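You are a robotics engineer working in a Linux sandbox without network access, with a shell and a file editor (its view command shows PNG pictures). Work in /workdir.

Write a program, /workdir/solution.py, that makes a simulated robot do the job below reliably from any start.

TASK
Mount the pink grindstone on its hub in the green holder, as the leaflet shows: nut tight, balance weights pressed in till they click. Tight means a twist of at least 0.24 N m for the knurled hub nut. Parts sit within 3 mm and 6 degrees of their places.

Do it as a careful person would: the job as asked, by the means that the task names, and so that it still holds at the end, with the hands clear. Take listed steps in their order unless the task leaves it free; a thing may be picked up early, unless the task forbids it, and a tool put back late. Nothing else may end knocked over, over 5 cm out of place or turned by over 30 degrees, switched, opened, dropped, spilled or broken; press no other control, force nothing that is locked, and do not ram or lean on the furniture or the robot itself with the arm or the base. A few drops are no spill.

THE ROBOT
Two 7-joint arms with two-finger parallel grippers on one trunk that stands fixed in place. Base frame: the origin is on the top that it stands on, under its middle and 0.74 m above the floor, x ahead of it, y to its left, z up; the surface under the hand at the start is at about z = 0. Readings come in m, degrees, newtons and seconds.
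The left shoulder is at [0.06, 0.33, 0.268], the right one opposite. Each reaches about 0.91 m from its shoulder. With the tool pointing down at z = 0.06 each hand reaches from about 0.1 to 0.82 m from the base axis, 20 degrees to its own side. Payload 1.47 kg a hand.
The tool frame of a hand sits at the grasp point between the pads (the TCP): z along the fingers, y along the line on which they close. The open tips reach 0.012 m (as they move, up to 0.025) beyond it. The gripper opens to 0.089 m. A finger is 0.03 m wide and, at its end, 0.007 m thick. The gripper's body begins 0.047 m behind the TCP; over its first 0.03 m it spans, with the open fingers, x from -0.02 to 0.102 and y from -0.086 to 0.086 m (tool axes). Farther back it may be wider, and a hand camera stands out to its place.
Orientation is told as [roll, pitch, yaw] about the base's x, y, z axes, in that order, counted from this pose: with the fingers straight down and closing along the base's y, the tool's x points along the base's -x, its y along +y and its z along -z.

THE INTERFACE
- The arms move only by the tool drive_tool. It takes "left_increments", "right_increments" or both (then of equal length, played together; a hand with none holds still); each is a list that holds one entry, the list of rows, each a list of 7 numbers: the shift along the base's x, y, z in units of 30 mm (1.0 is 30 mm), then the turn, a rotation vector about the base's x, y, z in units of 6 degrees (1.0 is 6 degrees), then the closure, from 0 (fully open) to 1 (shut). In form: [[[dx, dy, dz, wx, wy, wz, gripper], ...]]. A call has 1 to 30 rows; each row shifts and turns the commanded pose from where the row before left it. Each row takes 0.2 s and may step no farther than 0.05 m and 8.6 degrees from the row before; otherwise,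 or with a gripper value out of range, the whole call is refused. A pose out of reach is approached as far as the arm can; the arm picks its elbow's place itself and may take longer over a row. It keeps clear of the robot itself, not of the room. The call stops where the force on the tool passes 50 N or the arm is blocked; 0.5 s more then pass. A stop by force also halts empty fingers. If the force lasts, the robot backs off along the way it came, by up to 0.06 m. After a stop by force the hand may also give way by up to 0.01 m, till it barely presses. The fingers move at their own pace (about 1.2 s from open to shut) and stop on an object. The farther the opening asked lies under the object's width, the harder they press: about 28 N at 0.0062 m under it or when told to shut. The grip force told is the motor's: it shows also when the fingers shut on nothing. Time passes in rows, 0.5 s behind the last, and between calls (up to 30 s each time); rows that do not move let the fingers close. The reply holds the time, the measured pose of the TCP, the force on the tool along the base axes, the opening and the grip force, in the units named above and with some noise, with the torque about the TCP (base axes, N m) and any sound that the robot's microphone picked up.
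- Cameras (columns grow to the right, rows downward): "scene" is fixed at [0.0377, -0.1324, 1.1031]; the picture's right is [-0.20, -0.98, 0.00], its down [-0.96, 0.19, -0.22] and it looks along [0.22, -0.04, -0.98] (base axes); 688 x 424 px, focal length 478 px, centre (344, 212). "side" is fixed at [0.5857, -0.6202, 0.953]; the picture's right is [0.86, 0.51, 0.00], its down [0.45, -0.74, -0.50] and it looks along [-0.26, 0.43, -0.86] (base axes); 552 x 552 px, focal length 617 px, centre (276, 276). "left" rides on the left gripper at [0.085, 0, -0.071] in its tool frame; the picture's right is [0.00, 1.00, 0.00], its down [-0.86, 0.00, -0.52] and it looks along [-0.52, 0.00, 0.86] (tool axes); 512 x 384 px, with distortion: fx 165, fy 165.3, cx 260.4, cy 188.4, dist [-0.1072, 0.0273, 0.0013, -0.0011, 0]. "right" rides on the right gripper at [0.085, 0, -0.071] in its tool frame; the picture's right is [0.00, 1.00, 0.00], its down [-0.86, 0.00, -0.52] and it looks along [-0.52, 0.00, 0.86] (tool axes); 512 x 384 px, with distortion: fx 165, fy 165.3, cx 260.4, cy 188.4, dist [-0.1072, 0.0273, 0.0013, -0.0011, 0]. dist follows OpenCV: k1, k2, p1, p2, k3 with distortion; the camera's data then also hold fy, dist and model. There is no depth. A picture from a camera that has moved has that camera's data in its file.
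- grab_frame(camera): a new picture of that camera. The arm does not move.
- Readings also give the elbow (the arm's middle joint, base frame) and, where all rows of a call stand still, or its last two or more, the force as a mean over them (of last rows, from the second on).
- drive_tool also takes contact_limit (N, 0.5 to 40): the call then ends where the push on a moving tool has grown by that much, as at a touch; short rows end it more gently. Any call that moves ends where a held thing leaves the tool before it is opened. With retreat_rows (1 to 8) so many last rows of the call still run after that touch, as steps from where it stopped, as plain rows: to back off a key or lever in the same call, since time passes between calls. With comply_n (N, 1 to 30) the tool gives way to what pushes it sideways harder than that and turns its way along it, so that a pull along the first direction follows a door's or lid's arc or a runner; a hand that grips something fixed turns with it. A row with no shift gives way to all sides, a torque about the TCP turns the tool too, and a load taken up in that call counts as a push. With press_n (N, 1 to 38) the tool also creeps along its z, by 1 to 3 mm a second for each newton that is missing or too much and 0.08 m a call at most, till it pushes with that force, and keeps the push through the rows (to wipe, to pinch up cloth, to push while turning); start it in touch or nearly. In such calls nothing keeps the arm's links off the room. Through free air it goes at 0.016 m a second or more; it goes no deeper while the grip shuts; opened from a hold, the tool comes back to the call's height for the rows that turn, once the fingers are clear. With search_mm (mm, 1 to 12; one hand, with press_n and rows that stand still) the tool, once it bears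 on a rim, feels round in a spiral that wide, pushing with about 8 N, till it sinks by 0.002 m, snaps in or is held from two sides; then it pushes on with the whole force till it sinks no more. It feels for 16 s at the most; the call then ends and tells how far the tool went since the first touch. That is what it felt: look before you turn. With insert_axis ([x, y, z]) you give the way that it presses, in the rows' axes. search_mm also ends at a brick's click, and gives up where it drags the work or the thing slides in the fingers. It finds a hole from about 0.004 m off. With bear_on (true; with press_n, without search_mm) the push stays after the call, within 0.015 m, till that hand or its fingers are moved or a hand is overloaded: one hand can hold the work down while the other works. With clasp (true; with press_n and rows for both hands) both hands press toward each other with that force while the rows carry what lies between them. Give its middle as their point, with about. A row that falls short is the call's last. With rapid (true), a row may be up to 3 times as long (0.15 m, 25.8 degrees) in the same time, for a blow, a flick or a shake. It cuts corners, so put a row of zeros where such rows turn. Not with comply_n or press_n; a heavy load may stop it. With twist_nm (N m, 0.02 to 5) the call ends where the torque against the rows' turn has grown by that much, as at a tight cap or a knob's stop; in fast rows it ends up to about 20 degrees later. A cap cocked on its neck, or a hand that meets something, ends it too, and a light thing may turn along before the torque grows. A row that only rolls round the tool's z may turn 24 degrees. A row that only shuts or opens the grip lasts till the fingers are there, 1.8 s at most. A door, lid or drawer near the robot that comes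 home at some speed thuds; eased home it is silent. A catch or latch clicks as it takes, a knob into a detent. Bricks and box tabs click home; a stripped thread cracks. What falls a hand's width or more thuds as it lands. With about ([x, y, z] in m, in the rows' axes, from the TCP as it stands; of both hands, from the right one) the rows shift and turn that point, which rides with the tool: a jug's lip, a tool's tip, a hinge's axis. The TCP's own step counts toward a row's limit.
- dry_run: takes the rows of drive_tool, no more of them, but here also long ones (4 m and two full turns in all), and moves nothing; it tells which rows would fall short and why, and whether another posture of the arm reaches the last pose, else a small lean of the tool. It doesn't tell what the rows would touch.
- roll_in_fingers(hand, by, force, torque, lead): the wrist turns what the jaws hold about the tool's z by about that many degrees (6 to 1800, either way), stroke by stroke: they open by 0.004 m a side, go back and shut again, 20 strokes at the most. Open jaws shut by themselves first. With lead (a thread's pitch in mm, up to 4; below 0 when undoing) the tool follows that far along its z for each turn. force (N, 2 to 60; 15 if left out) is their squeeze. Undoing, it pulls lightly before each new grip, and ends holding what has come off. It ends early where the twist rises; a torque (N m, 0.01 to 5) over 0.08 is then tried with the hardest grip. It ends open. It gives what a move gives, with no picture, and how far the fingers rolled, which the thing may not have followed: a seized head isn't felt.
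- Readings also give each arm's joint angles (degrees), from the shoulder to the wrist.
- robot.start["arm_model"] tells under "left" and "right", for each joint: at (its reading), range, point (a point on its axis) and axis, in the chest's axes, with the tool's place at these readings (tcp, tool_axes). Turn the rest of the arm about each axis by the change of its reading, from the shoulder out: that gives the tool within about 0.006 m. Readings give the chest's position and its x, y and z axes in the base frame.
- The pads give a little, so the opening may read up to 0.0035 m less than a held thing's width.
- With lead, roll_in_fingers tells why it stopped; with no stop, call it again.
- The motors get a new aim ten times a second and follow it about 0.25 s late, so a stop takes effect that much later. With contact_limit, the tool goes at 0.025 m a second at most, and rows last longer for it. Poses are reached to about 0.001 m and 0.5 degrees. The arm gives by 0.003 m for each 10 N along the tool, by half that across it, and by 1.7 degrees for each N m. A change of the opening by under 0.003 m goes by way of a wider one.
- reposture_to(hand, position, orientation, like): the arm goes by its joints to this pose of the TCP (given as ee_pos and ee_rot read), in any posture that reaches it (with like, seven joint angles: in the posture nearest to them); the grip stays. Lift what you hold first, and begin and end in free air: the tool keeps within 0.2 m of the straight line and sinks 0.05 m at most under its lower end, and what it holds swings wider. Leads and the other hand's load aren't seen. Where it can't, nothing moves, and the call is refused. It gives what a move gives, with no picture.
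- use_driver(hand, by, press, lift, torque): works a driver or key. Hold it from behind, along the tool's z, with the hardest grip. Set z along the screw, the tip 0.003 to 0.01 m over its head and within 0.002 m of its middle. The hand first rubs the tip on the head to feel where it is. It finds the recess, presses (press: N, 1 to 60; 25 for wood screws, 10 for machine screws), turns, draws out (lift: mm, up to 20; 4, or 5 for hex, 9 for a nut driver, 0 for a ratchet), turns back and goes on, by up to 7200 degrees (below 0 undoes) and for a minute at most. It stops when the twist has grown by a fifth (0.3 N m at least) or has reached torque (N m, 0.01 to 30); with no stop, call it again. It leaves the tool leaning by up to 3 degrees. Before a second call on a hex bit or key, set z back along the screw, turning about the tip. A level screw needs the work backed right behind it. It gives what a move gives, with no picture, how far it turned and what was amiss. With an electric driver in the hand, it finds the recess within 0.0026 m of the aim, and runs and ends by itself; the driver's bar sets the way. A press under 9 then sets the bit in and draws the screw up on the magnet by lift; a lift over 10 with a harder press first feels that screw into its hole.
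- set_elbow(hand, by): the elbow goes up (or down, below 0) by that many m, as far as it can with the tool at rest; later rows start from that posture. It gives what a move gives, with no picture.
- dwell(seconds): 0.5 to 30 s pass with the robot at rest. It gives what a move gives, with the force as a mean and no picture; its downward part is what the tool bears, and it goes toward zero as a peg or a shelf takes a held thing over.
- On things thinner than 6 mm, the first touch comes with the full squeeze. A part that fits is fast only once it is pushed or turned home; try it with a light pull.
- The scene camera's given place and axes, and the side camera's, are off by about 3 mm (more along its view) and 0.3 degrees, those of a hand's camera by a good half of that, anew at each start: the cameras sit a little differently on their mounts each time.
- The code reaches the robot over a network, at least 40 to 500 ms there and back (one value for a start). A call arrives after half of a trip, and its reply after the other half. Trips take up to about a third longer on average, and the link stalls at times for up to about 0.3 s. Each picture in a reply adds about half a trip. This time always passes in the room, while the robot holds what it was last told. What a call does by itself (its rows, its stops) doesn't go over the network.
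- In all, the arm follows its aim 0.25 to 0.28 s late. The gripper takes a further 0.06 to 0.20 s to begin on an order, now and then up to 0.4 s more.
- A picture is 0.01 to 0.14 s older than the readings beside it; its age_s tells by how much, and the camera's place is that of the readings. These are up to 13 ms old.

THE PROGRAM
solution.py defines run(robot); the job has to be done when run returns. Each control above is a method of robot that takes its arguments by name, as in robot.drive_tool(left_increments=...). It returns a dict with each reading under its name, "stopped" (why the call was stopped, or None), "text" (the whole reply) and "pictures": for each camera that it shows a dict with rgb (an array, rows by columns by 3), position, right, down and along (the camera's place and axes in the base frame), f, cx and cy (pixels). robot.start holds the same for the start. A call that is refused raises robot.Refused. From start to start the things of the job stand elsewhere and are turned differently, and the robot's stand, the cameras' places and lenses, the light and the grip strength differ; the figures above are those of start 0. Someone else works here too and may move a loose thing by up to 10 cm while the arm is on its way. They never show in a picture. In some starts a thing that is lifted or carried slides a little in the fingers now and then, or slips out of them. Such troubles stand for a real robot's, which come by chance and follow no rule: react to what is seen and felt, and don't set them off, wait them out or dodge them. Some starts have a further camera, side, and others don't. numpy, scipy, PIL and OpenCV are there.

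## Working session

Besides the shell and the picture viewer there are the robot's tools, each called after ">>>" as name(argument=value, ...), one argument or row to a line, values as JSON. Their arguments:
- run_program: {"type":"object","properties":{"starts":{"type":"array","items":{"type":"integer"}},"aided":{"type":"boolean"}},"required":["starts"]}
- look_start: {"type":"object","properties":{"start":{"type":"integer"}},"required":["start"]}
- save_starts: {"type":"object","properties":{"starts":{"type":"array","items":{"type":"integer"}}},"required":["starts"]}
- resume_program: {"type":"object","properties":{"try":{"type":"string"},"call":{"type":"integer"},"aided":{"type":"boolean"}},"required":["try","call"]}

Start 0 reads:
time_s: 0.0
left_ee_pos: [0.4627, -0.0056, 0.2678]
left_ee_rot: [0.0, 0.0, 0.0]
left_contact_force: [-0.2, -0.6, -1.3]
left_moment: [0.0, 0.0, 0.04]
left_gripper_width: 0.0886
left_gripper_force: 0.0
left_joint angles: [27.7, 9.4, 13.2, 99.1, -2.3, 71.7, -138.6]
left_elbow: [0.1397, 0.2765, 0.5479]
right_ee_pos: [0.3817, -0.4377, 0.3398]
right_ee_rot: [0.0, 0.0, 0.0]
right_contact_force: [-0.5, -0.9, -0.3]
right_moment: [0.0, -0.04, 0.0]
right_gripper_width: 0.0889
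right_gripper_force: 0.0
right_joint angles: [-60.3, -32.9, 30.6, 123.6, 16.1, 85.6, 144.8]
right_elbow: [0.026, -0.2107, 0.5402]
chest position: [0.0001, 0.0001, 0.268]
chest axes: [[1.0, 0.0, 0.0], [0.0, 1.0, 0.0], [0.0, 0.0, 1.0]]
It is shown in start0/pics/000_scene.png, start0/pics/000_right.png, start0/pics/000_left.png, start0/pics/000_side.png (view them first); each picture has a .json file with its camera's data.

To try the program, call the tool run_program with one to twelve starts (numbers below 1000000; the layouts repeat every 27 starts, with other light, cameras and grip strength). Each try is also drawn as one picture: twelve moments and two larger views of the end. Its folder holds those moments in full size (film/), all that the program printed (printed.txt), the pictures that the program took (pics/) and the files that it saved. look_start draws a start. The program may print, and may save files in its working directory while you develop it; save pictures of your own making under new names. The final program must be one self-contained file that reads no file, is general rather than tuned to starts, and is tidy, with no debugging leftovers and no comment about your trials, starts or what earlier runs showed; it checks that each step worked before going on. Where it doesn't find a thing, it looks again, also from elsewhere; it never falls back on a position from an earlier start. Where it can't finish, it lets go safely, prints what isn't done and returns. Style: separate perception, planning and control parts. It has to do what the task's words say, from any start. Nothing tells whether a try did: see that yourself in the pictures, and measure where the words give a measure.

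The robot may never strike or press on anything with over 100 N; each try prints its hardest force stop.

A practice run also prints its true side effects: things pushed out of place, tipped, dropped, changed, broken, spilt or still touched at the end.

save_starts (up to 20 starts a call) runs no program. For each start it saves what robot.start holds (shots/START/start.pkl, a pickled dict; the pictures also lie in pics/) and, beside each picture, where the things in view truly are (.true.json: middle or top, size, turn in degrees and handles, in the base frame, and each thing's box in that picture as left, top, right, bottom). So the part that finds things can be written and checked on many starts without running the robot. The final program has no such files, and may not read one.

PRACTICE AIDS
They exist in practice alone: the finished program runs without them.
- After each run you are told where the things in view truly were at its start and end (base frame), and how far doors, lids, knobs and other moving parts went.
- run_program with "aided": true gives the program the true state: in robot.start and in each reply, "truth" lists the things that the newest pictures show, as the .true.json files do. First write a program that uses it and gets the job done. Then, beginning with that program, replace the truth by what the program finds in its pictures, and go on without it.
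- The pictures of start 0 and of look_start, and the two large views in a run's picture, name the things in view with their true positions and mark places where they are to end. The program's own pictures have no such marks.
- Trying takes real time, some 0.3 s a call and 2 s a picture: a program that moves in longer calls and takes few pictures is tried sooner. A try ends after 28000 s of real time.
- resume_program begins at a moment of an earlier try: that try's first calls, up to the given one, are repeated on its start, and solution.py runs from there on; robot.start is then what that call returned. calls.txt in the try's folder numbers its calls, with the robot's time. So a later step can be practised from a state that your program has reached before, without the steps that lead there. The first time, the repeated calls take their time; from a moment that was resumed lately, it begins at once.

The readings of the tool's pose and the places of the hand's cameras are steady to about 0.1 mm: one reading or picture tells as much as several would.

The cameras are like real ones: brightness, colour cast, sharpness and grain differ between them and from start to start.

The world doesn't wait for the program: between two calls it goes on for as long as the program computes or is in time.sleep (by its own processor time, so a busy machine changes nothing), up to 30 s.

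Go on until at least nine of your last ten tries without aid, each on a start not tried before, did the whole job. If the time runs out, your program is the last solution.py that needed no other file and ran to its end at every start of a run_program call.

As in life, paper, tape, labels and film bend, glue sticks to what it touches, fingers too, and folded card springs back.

```bash
cd /workdir; ls -laR . | head -50; cat start0/pics/*.json; nproc; python3 -c "import cv2,scipy,numpy;print(cv2.__version__,scipy.__version__,numpy.__version__)"
```

```text
.:
total 16
drwxr-xr-x  4 agent agent 4096 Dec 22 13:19 .
drwxr-xr-x 22 root  root  4096 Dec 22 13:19 ..
drwxr-xr-x  2 agent agent 4096 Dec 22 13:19 pics
drwxr-xr-x  3 agent agent 4096 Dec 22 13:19 start0

./pics:
total 8
drwxr-xr-x 2 agent agent 4096 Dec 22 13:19 .
drwxr-xr-x 4 agent agent 4096 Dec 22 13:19 ..

./start0:
total 12
drwxr-xr-x 3 agent agent 4096 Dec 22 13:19 .
drwxr-xr-x 4 agent agent 4096 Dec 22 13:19 ..
drwxr-xr-x 2 agent agent 4096 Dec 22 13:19 pics

./start0/pics:
total 1320
drwxr-xr-x 2 agent agent   4096 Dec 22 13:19 .
drwxr-xr-x 3 agent agent   4096 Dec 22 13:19 ..
-rw-r--r-- 1 agent agent    271 Jan  1  1970 000_left.json
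-rw-r--r-- 1 agent agent 244541 Jan  1  1970 000_left.png
-rw-r--r-- 1 agent agent    270 Jan  1  1970 000_right.json
-rw-r--r-- 1 agent agent 241849 Jan  1  1970 000_right.png
-rw-r--r-- 1 agent agent    200 Jan  1  1970 000_scene.json
-rw-r--r-- 1 agent agent 407049 Jan  1  1970 000_scene.png
-rw-r--r-- 1 agent agent    196 Jan  1  1970 000_side.json
-rw-r--r-- 1 agent agent 422402 Jan  1  1970 000_side.png
{"position": [0.3767, -0.006, 0.339], "right": [-0.0003, 1.0, -0.0002], "down": [0.8562, 0.0004, 0.5166], "along": [0.5166, 0.0, -0.8562], "f": 165.0, "cx": 260.4, "cy": 188.4, "fy": 165.3, "dist": [-0.1072, 0.0273, 0.0013, -0.0011, 0], "model": "radial", "age_s": 0.043}{"position": [0.2974, -0.4375, 0.4114], "right": [-0.0004, 1.0, 0.0003], "down": [0.856, 0.0002, 0.517], "along": [0.517, 0.0005, -0.856], "f": 165.0, "cx": 260.4, "cy": 188.4, "fy": 165.3, "dist": [-0.1072, 0.0273, 0.0013, -0.0011, 0], "model": "radial", "age_s": 0.03}{"position": [0.0377, -0.1324, 1.1031], "right": [-0.1958, -0.9806, 0.0], "down": [-0.9563, 0.1909, -0.2216], "along": [0.2173, -0.0434, -0.9751], "f": 477.8, "cx": 344.0, "cy": 212.0, "age_s": 0.043}{"position": [0.5857, -0.6202, 0.953], "right": [0.8573, 0.5147, 0.0], "down": [0.4452, -0.7416, -0.5018], "along": [-0.2583, 0.4302, -0.865], "f": 616.8, "cx": 276.0, "cy": 276.0, "age_s": 0.044}2
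4.12.0 1.16.1 2.3.5
```

View /workdir/start0/pics/000_scene.png

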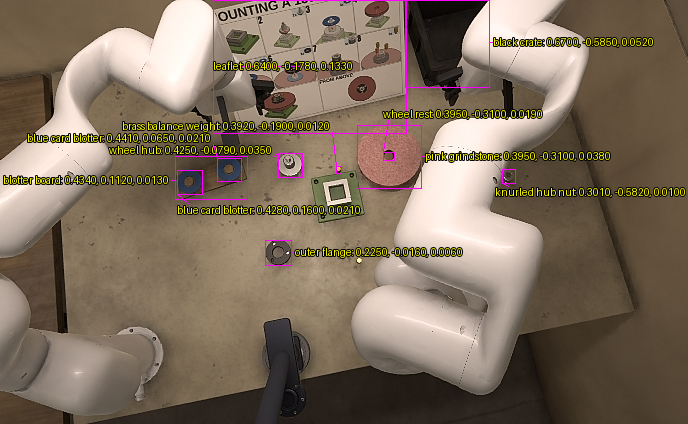

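View /workdir/start0/pics/000_right.png

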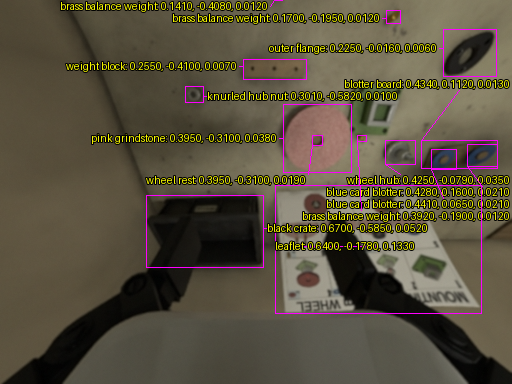

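View /workdir/start0/pics/000_left.png

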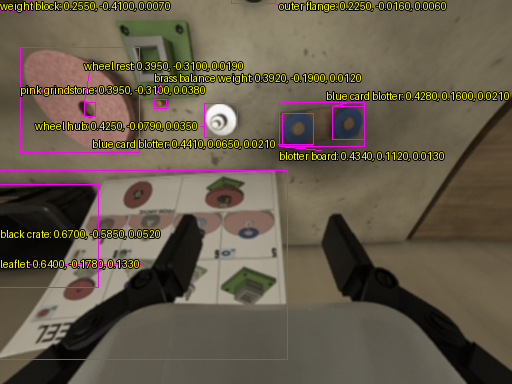

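View /workdir/start0/pics/000_side.png

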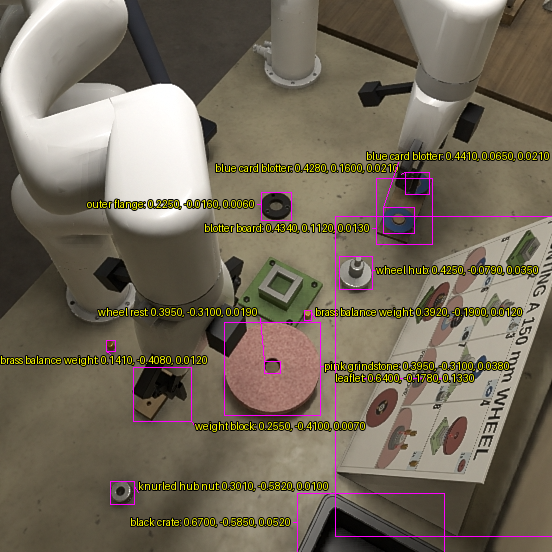

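>>> save_starts(
  starts=[0,1,2,3,4,5,6,7,8,9,10,11,12,13,14,15,16,17,18,19],
)

```text
shots/0: start.pkl, pics/000_scene.true.json, pics/000_right.true.json, pics/000_left.true.json, pics/000_side.true.json
shots/1: start.pkl, pics/000_scene.true.json, pics/000_right.true.json, pics/000_left.true.json, pics/000_side.true.json
shots/2: start.pkl, pics/000_scene.true.json, pics/000_right.true.json, pics/000_left.true.json, pics/000_side.true.json
shots/3: start.pkl, pics/000_scene.true.json, pics/000_right.true.json, pics/000_left.true.json, pics/000_side.true.json
shots/4: start.pkl, pics/000_scene.true.json, pics/000_right.true.json, pics/000_left.true.json, pics/000_side.true.json
shots/5: start.pkl, pics/000_scene.true.json, pics/000_right.true.json, pics/000_left.true.json, pics/000_side.true.json
shots/6: start.pkl, pics/000_scene.true.json, pics/000_right.true.json, pics/000_left.true.json, pics/000_side.true.json
shots/7: start.pkl, pics/000_scene.true.json, pics/000_right.true.json, pics/000_left.true.json, pics/000_side.true.json
shots/8: start.pkl, pics/000_scene.true.json, pics/000_right.true.json, pics/000_left.true.json, pics/000_side.true.json
shots/9: start.pkl, pics/000_scene.true.json, pics/000_right.true.json, pics/000_left.true.json, pics/000_side.true.json
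shots/10: start.pkl, pics/000_scene.true.json, pics/000_right.true.json, pics/000_left.true.json, pics/000_side.true.json
shots/11: start.pkl, pics/000_scene.true.json, pics/000_right.true.json, pics/000_left.true.json, pics/000_side.true.json
shots/12: start.pkl, pics/000_scene.true.json, pics/000_right.true.json, pics/000_left.true.json, pics/000_side.true.json
shots/13: start.pkl, pics/000_scene.true.json, pics/000_right.true.json, pics/000_left.true.json, pics/000_side.true.json
start 14: the simulator could not run this start; take another
shots/15: start.pkl, pics/000_scene.true.json, pics/000_right.true.json, pics/000_left.true.json, pics/000_side.true.json
shots/16: start.pkl, pics/000_scene.true.json, pics/000_right.true.json, pics/000_left.true.json, pics/000_side.true.json
shots/17: start.pkl, pics/000_scene.true.json, pics/000_right.true.json, pics/000_left.true.json, pics/000_side.true.json
shots/18: start.pkl, pics/000_scene.true.json, pics/000_right.true.json, pics/000_left.true.json, pics/000_side.true.json
shots/19: start.pkl, pics/000_scene.true.json, pics/000_right.true.json, pics/000_left.true.json, pics/000_side.true.json
```

>>> save_starts(
  starts=[20,21,22,23,24,25,26],
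)

```text
shots/20: start.pkl, pics/000_scene.true.json, pics/000_right.true.json, pics/000_left.true.json, pics/000_side.true.json
shots/21: start.pkl, pics/000_scene.true.json, pics/000_right.true.json, pics/000_left.true.json, pics/000_side.true.json
shots/22: start.pkl, pics/000_scene.true.json, pics/000_right.true.json, pics/000_left.true.json, pics/000_side.true.json
shots/23: start.pkl, pics/000_scene.true.json, pics/000_right.true.json, pics/000_left.true.json, pics/000_side.true.json
shots/24: start.pkl, pics/000_scene.true.json, pics/000_right.true.json, pics/000_left.true.json, pics/000_side.true.json
start 25: the simulator could not run this start; take another
shots/26: start.pkl, pics/000_scene.true.json, pics/000_right.true.json, pics/000_left.true.json, pics/000_side.true.json
```

```bash
cd /workdir; ls shots/0 shots/0/pics; cat shots/0/pics/000_side.true.json; echo; python3 -c "
import pickle
d=pickle.load(open('shots/0/start.pkl','rb'))
for k,v in d.items():
    if k=='pictures':
        for c,p in v.items(): print(c,{a:(b if a!='rgb' else b.shape) for a,b in p.items()})
    else: print(k,v)
"
```

```text
shots/0:
pics
start.pkl

shots/0/pics:
000_left.json
000_left.png
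000_left.true.json
000_right.json
000_right.png
000_right.true.json
000_scene.json
000_scene.png
000_scene.true.json
000_side.json
000_side.png
000_side.true.json
{"time_s": 0.0, "things": [{"name": "wheel hub", "centre": [0.425, -0.079, 0.035], "size": [0.058, 0.058, 0.069], "yaw": 134.0, "tilt": 0, "foot_top_z": [0.0, 0.069], "box": [339, 256, 372, 289]}, {"name": "blue card blotter", "centre": [0.428, 0.16, 0.021], "size": [0.058, 0.058, 0.002], "yaw": -83.0, "tilt": 0, "foot_top_z": [0.02, 0.022], "box": [405, 172, 429, 194]}, {"name": "pink grindstone", "centre": [0.395, -0.31, 0.038], "size": [0.15, 0.15, 0.016], "yaw": -81.0, "tilt": 0, "foot_top_z": [0.03, 0.046], "box": [224, 322, 320, 415]}, {"name": "blue card blotter", "centre": [0.441, 0.065, 0.021], "size": [0.058, 0.058, 0.002], "yaw": -83.0, "tilt": 0, "foot_top_z": [0.02, 0.022], "box": [383, 207, 414, 233]}, {"name": "outer flange", "centre": [0.225, -0.016, 0.006], "size": [0.058, 0.058, 0.012], "yaw": 105.0, "tilt": 0, "foot_top_z": [0.0, 0.012], "box": [261, 192, 291, 220]}, {"name": "knurled hub nut", "centre": [0.301, -0.582, 0.01], "size": [0.03, 0.03, 0.019], "yaw": 59.0, "tilt": 0, "foot_top_z": [0.0, 0.019], "box": [110, 481, 134, 504]}, {"name": "brass balance weight", "centre": [0.17, -0.195, 0.012], "size": [0.012, 0.012, 0.023], "yaw": 155.0, "tilt": 0, "foot_top_z": [0.0, 0.023]}, {"name": "brass balance weight", "centre": [0.141, -0.408, 0.012], "size": [0.012, 0.012, 0.023], "yaw": 80.0, "tilt": 0, "foot_top_z": [0.0, 0.023], "box": [106, 340, 115, 351]}, {"name": "brass balance weight", "centre": [0.392, -0.19, 0.012], "size": [0.012, 0.012, 0.023], "yaw": -22.0, "tilt": 0, "foot_top_z": [0.0, 0.023], "box": [304, 310, 311, 320]}, {"name": "blotter board", "centre": [0.434, 0.112, 0.013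], "size": [0.16, 0.06, 0.025], "yaw": -83.0, "tilt": 0, "foot_top_z": [0.0, 0.025], "box": [376, 178, 432, 244]}, {"name": "leaflet", "centre": [0.64, -0.178, 0.133], "size": [0.42, 0.193, 0.265], "yaw": -87.0, "tilt": 0, "foot_top_z": [0.0, 0.265], "box": [335, 216, 552, 536]}, {"name": "wheel rest", "centre": [0.395, -0.31, 0.019], "size": [0.068, 0.068, 0.037], "yaw": -81.0, "tilt": 0, "foot_top_z": [0.0, 0.037], "box": [264, 361, 280, 373]}, {"name": "weight block", "centre": [0.255, -0.41, 0.007], "size": [0.125, 0.034, 0.014], "yaw": -90.0, "tilt": 0, "foot_top_z": [0.0, 0.014], "box": [133, 367, 191, 421]}, {"name": "black crate", "centre": [0.67, -0.585, 0.052], "size": [0.3, 0.205, 0.103], "yaw": -87.0, "tilt": 0, "foot_top_z": [0.0, 0.103], "box": [297, 493, 444, 552]}]}
stopped None
text time_s: 0.0
left_ee_pos: [0.4627, -0.0056, 0.2678]
left_ee_rot: [0.0, 0.0, 0.0]
left_contact_force: [-0.2, -0.6, -1.3]
left_moment: [0.0, 0.0, 0.04]
left_gripper_width: 0.0886
left_gripper_force: 0.0
left_joint angles: [27.7, 9.4, 13.2, 99.1, -2.3, 71.7, -138.6]
left_elbow: [0.1397, 0.2765, 0.5479]
right_ee_pos: [0.3817, -0.4377, 0.3398]
right_ee_rot: [0.0, 0.0, 0.0]
right_contact_force: [-0.5, -0.9, -0.3]
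right_moment: [0.0, -0.04, 0.0]
right_gripper_width: 0.0889
right_gripper_force: 0.0
right_joint angles: [-60.3, -32.9, 30.6, 123.6, 16.1, 85.6, 144.8]
right_elbow: [0.026, -0.2107, 0.5402]
chest position: [0.0001, 0.0001, 0.268]
chest axes: [[1.0, 0.0, 0.0], [0.0, 1.0, 0.0], [0.0, 0.0, 1.0]]
time_s 0.0
left_ee_pos [0.4627, -0.0056, 0.2678]
left_ee_rot [0.0, 0.0, 0.0]
left_contact_force [-0.2, -0.6, -1.3]
left_moment [0.0, 0.0, 0.04]
left_gripper_width 0.0886
left_gripper_force 0.0
left_joint angles [27.7, 9.4, 13.2, 99.1, -2.3, 71.7, -138.6]
left_elbow [0.1397, 0.2765, 0.5479]
right_ee_pos [0.3817, -0.4377, 0.3398]
right_ee_rot [0.0, 0.0, 0.0]
right_contact_force [-0.5, -0.9, -0.3]
right_moment [0.0, -0.04, 0.0]
right_gripper_width 0.0889
right_gripper_force 0.0
right_joint angles [-60.3, -32.9, 30.6, 123.6, 16.1, 85.6, 144.8]
right_elbow [0.026, -0.2107, 0.5402]
chest position [0.0001, 0.0001, 0.268]
chest axes [[1.0, 0.0, 0.0], [0.0, 1.0, 0.0], [0.0, 0.0, 1.0]]
scene {'position': array([ 0.0377, -0.1324,  1.1031]), 'right': array([-0.1958, -0.9806,  0.    ]), 'down': array([-0.9563,  0.1909, -0.2216]), 'along': array([ 0.2173, -0.0434, -0.9751]), 'f': 477.8, 'cx': 344.0, 'cy': 212.0, 'age_s': 0.043, 'rgb': (424, 688, 3)}
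right {'position': array([ 0.2974, -0.4375,  0.4114]), 'right': array([-4.e-04,  1.e+00,  3.e-04]), 'down': array([8.56e-01, 2.00e-04, 5.17e-01]), 'along': array([ 5.17e-01,  5.00e-04, -8.56e-01]), 'f': 165.0, 'cx': 260.4, 'cy': 188.4, 'fy': 165.3, 'dist': array([-0.1072,  0.0273,  0.0013, -0.0011,  0.    ]), 'model': 'radial', 'age_s': 0.03, 'rgb': (384, 512, 3)}
left {'position': array([ 0.3767, -0.006 ,  0.339 ]), 'right': array([-3.e-04,  1.e+00, -2.e-04]), 'down': array([8.562e-01, 4.000e-04, 5.166e-01]), 'along': array([ 0.5166,  0.    , -0.8562]), 'f': 165.0, 'cx': 260.4, 'cy': 188.4, 'fy': 165.3, 'dist': array([-0.1072,  0.0273,  0.0013, -0.0011,  0.    ]), 'model': 'radial', 'age_s': 0.043, 'rgb': (384, 512, 3)}
side {'position': array([ 0.5857, -0.6202,  0.953 ]), 'right': array([0.8573, 0.5147, 0.    ]), 'down': array([ 0.4452, -0.7416, -0.5018]), 'along': array([-0.2583,  0.4302, -0.865 ]), 'f': 616.8, 'cx': 276.0, 'cy': 276.0, 'age_s': 0.044, 'rgb': (552, 552, 3)}
arm_model {'left': {'at': [27.68, 9.43, 13.19, 99.13, -2.26, 71.7, -138.59], 'range': [[-175.0, 175.0], [-116.0, 118.0], [-175.0, 175.0], [-3.0, 181.0], [-175.0, 175.0], [-95.0, 178.0], [-175.0, 175.0]], 'point': [[0.06, 0.33, 0.0], [0.06, 0.33, 0.0], [0.1025, 0.3077, 0.2891], [0.1416, 0.2737, 0.2807], [0.4058, 0.0448, 0.2467], [0.4058, 0.0448, 0.2467], [0.4628, -0.0055, 0.1497]], 'axis': [[0.0, 0.0, -1.0], [0.4646, 0.8855, 0.0], [-0.1451, 0.0761, -0.9865], [0.6516, 0.7576, -0.0374], [-0.7121, 0.628, 0.314], [0.6614, 0.75, 0.0], [0.0, 0.0, 1.0]], 'slides': [False, False, False, False, False, False, False], 'tcp': [0.4628, -0.0055, -0.0001], 'tool_axes': [[-1.0, 0.0, 0.0], [0.0, 1.0, 0.0], [0.0, 0.0, -1.0]]}, 'right': {'at': [-60.31, -32.87, 30.6, 123.65, 16.11, 85.61, 144.84], 'range': [[-175.0, 175.0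], [-116.0, 118.0], [-175.0, 175.0], [-3.0, 181.0], [-175.0, 175.0], [-95.0, 178.0], [-175.0, 175.0]], 'point': [[0.06, -0.33, 0.0], [0.06, -0.33, 0.0], [-0.0188, -0.1919, 0.2461], [0.0233, -0.2116, 0.2707], [0.3195, -0.3939, 0.3187], [0.3195, -0.3939, 0.3187], [0.3816, -0.4377, 0.2217]], 'axis': [[0.0, 0.0, 1.0], [0.8687, 0.4953, 0.0], [-0.2688, 0.4715, 0.8399], [0.5359, 0.7978, -0.2763], [0.8152, -0.5741, -0.0765], [0.5758, 0.8176, 0.0004], [0.0003, 0.0002, -1.0]], 'slides': [False, False, False, False, False, False, False], 'tcp': [0.3817, -0.4377, 0.0719], 'tool_axes': [[-1.0, 0.0, -0.0003], [0.0, 1.0, 0.0002], [0.0003, 0.0002, -1.0]]}}
```

```bash
cd /workdir; mkdir -p w; cat > w/mont.py <<'E'
import cv2,numpy as np,glob,sys
def mont(files,cols,out,scale=1):
    ims=[cv2.imread(f) if isinstance(f,str) else f for f in files]
    h=max(i.shape[0] for i in ims);w=max(i.shape[1] for i in ims)
    rows=(len(ims)+cols-1)//cols
    M=np.zeros((rows*h,cols*w,3),np.uint8)
    for k,i in enumerate(ims):
        M[k//cols*h:k//cols*h+i.shape[0],k%cols*w:k%cols*w+i.shape[1]]=i
        if isinstance(files[k],str): cv2.putText(M,files[k][-28:],(k%cols*w+3,k//cols*h+14),0,0.45,(0,255,255),1)
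    if scale!=1: M=cv2.resize(M,None,fx=scale,fy=scale,interpolation=cv2.INTER_CUBIC if scale>1 else cv2.INTER_AREA)
    cv2.imwrite(out,M)
if __name__=='__main__':
    mont(sys.argv[4:],int(sys.argv[2]),sys.argv[1],float(sys.argv[3]))
E
python3 w/mont.py w/a.png 3 1 shots/{0,1,2,3,4,5,6,7,8}/pics/000_scene.png
python3 w/mont.py w/b.png 3 1 shots/{9,10,11,12,13,15,16,17,18}/pics/000_scene.png
python3 - <<'E'
import json,glob,pickle
for s in range(27):
    T={}
    for f in glob.glob(f'shots/{s}/pics/*.true.json'):
        for t in json.load(open(f))['things']:
            T[(t['name'],tuple(t['centre']))]=t
    if not T: continue
    print(s,'; '.join(f"{k[0].split()[-1]} {k[1][0]:.2f},{k[1][1]:.2f}" + (f" T{t['tilt']}" if t['tilt'] else '') for k,t in sorted(T.items())))
S=set()
for f in glob.glob(f'shots/*/pics/*.true.json'):
    for t in json.load(open(f))['things']:
        S.add((t['name'],tuple(t['size']),tuple(t['foot_top_z'])))
for s in sorted(S): print(s)
E
```

```text
0 crate 0.67,-0.58; board 0.43,0.11; blotter 0.43,0.16; blotter 0.44,0.07; weight 0.14,-0.41; weight 0.17,-0.20; weight 0.39,-0.19; nut 0.30,-0.58; leaflet 0.64,-0.18; flange 0.23,-0.02; grindstone 0.40,-0.31; block 0.26,-0.41; hub 0.42,-0.08; rest 0.40,-0.31
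1 crate 0.57,-0.48; board 0.16,0.17; blotter 0.14,0.12; blotter 0.18,0.21; weight 0.14,-0.07; weight 0.22,0.05; weight 0.41,-0.09; nut 0.34,-0.12; leaflet 0.54,-0.08; flange 0.30,0.02; grindstone 0.23,-0.28; block 0.15,-0.31; hub 0.20,0.40; rest 0.23,-0.28
2 crate 0.67,-0.48; board 0.32,0.23; blotter 0.29,0.27; blotter 0.34,0.18; weight 0.22,-0.18; weight 0.24,-0.10; weight 0.31,-0.18; nut 0.30,0.07; leaflet 0.63,-0.07; flange 0.19,0.20; grindstone 0.36,-0.32; block 0.26,-0.31; hub 0.42,-0.04; rest 0.36,-0.32
3 crate 0.67,-0.48; board 0.40,0.28; blotter 0.38,0.23; blotter 0.42,0.32; weight 0.18,-0.12; weight 0.24,-0.01; weight 0.35,-0.35; nut 0.11,-0.14; leaflet 0.60,-0.07; flange 0.33,0.07; grindstone 0.35,-0.20; block 0.26,-0.31; hub 0.22,0.33; rest 0.35,-0.20
4 board 0.41,0.27; blotter 0.41,0.32; blotter 0.41,0.22; weight 0.10,-0.23; weight 0.20,-0.41; weight 0.41,-0.37; nut 0.32,0.04; leaflet 0.63,-0.07; flange 0.18,0.08; grindstone 0.34,-0.22; block 0.26,-0.31; hub 0.25,0.37; rest 0.34,-0.22
5 board 0.18,0.08; blotter 0.17,0.13; blotter 0.20,0.04; weight 0.34,-0.05; weight 0.41,-0.07; weight 0.49,-0.13; nut 0.19,-0.12; leaflet 0.59,0.04; flange 0.12,-0.03; grindstone 0.56,-0.32; block 0.47,-0.39; hub 0.26,-0.05; rest 0.56,-0.32
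6 crate 0.67,-0.48; board 0.26,0.23; blotter 0.24,0.19; blotter 0.29,0.27; weight 0.15,-0.17; weight 0.19,-0.09; weight 0.30,-0.34; nut 0.22,-0.20; leaflet 0.64,-0.03; flange 0.38,0.05; grindstone 0.41,-0.23; block 0.26,-0.31; hub 0.44,-0.08; rest 0.41,-0.23
7 board 0.45,0.25; blotter 0.42,0.21; blotter 0.48,0.29; weight 0.35,-0.20; weight 0.42,-0.03; weight 0.42,-0.14; nut 0.46,-0.07; leaflet 0.65,-0.06; flange 0.18,0.08; grindstone 0.40,-0.31; block 0.26,-0.31; hub 0.44,0.09; rest 0.40,-0.31
8 crate 0.67,-0.48; board 0.25,0.19; blotter 0.23,0.14; blotter 0.26,0.23; weight 0.18,-0.12; weight 0.34,-0.17; weight 0.43,-0.30; nut 0.18,-0.18; leaflet 0.64,-0.07; flange 0.17,0.04; grindstone 0.32,-0.28; block 0.26,-0.31; hub 0.36,0.40; rest 0.32,-0.28
9 board 0.18,0.07; blotter 0.14,0.09; blotter 0.23,0.04; weight 0.27,-0.23; weight 0.28,-0.32; weight 0.44,-0.13; nut 0.59,-0.33; leaflet 0.53,0.06; flange 0.21,-0.19; grindstone 0.53,-0.27; block 0.47,-0.39; hub 0.29,-0.06; rest 0.53,-0.27
10 board 0.42,0.19; blotter 0.41,0.14; blotter 0.43,0.23; weight 0.18,-0.14; weight 0.21,-0.26; weight 0.32,-0.20; nut 0.13,-0.10; leaflet 0.63,-0.07; flange 0.28,0.07; grindstone 0.37,-0.31; block 0.26,-0.31; hub 0.20,0.23; rest 0.37,-0.31
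11 board 0.27,0.01; blotter 0.23,0.03; blotter 0.31,-0.01; weight 0.19,-0.16; weight 0.32,-0.39; weight 0.46,-0.56; nut 0.59,-0.40; leaflet 0.58,0.04; flange 0.24,-0.21; grindstone 0.56,-0.28; block 0.47,-0.39; hub 0.28,0.16; rest 0.56,-0.28
12 crate 0.89,-0.22; board 0.23,-0.02; blotter 0.18,0.00; blotter 0.27,-0.05; weight 0.43,-0.52; weight 0.45,-0.07; weight 0.48,-0.10; nut 0.29,-0.34; leaflet 0.52,0.08; flange 0.12,-0.09; grindstone 0.49,-0.30; block 0.47,-0.39; hub 0.07,-0.20; rest 0.49,-0.30
13 board 0.41,0.25; blotter 0.41,0.29; blotter 0.42,0.20; weight 0.21,-0.31; weight 0.29,-0.40; weight 0.42,-0.05; nut 0.22,-0.01; leaflet 0.57,0.05; flange 0.27,0.16; grindstone 0.34,-0.24; block 0.26,-0.31; hub 0.28,0.40; rest 0.34,-0.24
15 blotter 0.08,0.07; blotter 0.17,0.03; weight 0.27,-0.19; weight 0.42,-0.09; weight 0.49,-0.13; nut 0.27,-0.12; leaflet 0.55,0.07; flange 0.11,-0.09; grindstone 0.55,-0.29; block 0.47,-0.39; hub 0.30,-0.00; rest 0.55,-0.29
16 crate 0.62,-0.54; board 0.24,0.09; blotter 0.23,0.04; blotter 0.24,0.13; weight 0.13,-0.49; weight 0.21,-0.03; weight 0.36,-0.12 T90; nut 0.22,-0.24; leaflet 0.53,-0.02; flange 0.36,0.04; grindstone 0.34,-0.35; block 0.20,-0.36; hub 0.31,0.34; rest 0.34,-0.35
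17 board 0.20,0.12; blotter 0.17,0.15; blotter 0.23,0.08; weight 0.26,-0.10; weight 0.35,-0.37; weight 0.40,-0.25; nut 0.46,-0.12; leaflet 0.47,0.06; flange 0.15,-0.20; grindstone 0.51,-0.32; block 0.47,-0.39; hub 0.16,-0.08; rest 0.51,-0.32
18 board 0.25,-0.02; blotter 0.21,-0.01; blotter 0.30,-0.03; weight 0.24,-0.33; weight 0.43,-0.29; weight 0.60,-0.33; nut 0.15,-0.09; leaflet 0.53,0.06; flange 0.13,-0.23; grindstone 0.53,-0.25; block 0.47,-0.39; hub 0.31,-0.32; rest 0.53,-0.25
19 blotter 0.09,0.17; blotter 0.15,0.10; weight 0.27,-0.44; weight 0.35,-0.05; weight 0.46,-0.50; nut 0.35,-0.46; leaflet 0.52,0.03; flange 0.18,-0.22; grindstone 0.43,-0.28; block 0.40,-0.39; hub 0.10,-0.07; rest 0.43,-0.28
20 blotter 0.04,0.20; blotter 0.10,0.12; weight 0.24,-0.01; weight 0.32,-0.33; weight 0.36,-0.42; nut 0.36,-0.03; leaflet 0.47,0.08; flange 0.26,0.28; grindstone 0.44,-0.20; block 0.40,-0.32; hub 0.04,-0.16; rest 0.44,-0.20
21 board 0.34,0.28; blotter 0.34,0.23; blotter 0.34,0.33; weight 0.10,-0.24; weight 0.42,-0.02; weight 0.45,-0.14; nut 0.24,0.09; leaflet 0.59,-0.10; flange 0.21,0.27; grindstone 0.37,-0.25; block 0.26,-0.31; hub 0.15,0.03; rest 0.37,-0.25
22 crate 0.67,-0.58; board 0.48,0.04; blotter 0.48,0.09; blotter 0.49,-0.01; weight 0.15,-0.08; weight 0.25,-0.10; nut 0.31,-0.29; leaflet 0.63,-0.15; flange 0.36,0.00; grindstone 0.38,-0.36; block 0.26,-0.41; hub 0.12,0.16; rest 0.38,-0.36
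23 board 0.22,0.09; blotter 0.18,0.11; blotter 0.27,0.07; weight 0.29,-0.34; weight 0.38,-0.04; weight 0.62,-0.45; nut 0.40,-0.30; leaflet 0.57,0.06; flange 0.15,-0.05; grindstone 0.54,-0.34; block 0.47,-0.39; hub 0.30,-0.03; rest 0.54,-0.34
24 crate 0.62,-0.48; board 0.23,0.18; blotter 0.20,0.14; blotter 0.26,0.22; weight 0.23,-0.45; weight 0.23,0.02; weight 0.37,-0.40; nut 0.37,0.05; leaflet 0.53,-0.03; flange 0.13,0.00; grindstone 0.28,-0.27; block 0.20,-0.31; hub 0.44,0.29; rest 0.28,-0.27
26 board 0.23,0.05; blotter 0.22,0.10; blotter 0.25,0.01; weight 0.26,-0.19; weight 0.41,-0.47 T90; weight 0.43,-0.37; nut 0.37,-0.31; leaflet 0.53,0.09; flange 0.11,0.01; grindstone 0.49,-0.25; block 0.42,-0.44; hub 0.19,-0.26; rest 0.49,-0.25
('black crate', (0.3, 0.205, 0.103), (0.0, 0.103))
('blotter board', (0.16, 0.06, 0.025), (0.0, 0.025))
('blue card blotter', (0.058, 0.058, 0.002), (0.02, 0.022))
('brass balance weight', (0.012, 0.012, 0.023), (-0.002, 0.014))
('brass balance weight', (0.012, 0.012, 0.023), (-0.001, 0.013))
('brass balance weight', (0.012, 0.012, 0.023), (0.0, 0.023))
('knurled hub nut', (0.03, 0.03, 0.019), (0.0, 0.019))
('leaflet', (0.42, 0.193, 0.265), (0.0, 0.265))
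('outer flange', (0.058, 0.058, 0.012), (0.0, 0.012))
('pink grindstone', (0.15, 0.15, 0.016), (0.03, 0.046))
('weight block', (0.125, 0.034, 0.014), (0.0, 0.014))
('wheel hub', (0.058, 0.058, 0.069), (0.0, 0.069))
('wheel rest', (0.068, 0.068, 0.037), (0.0, 0.037))
```

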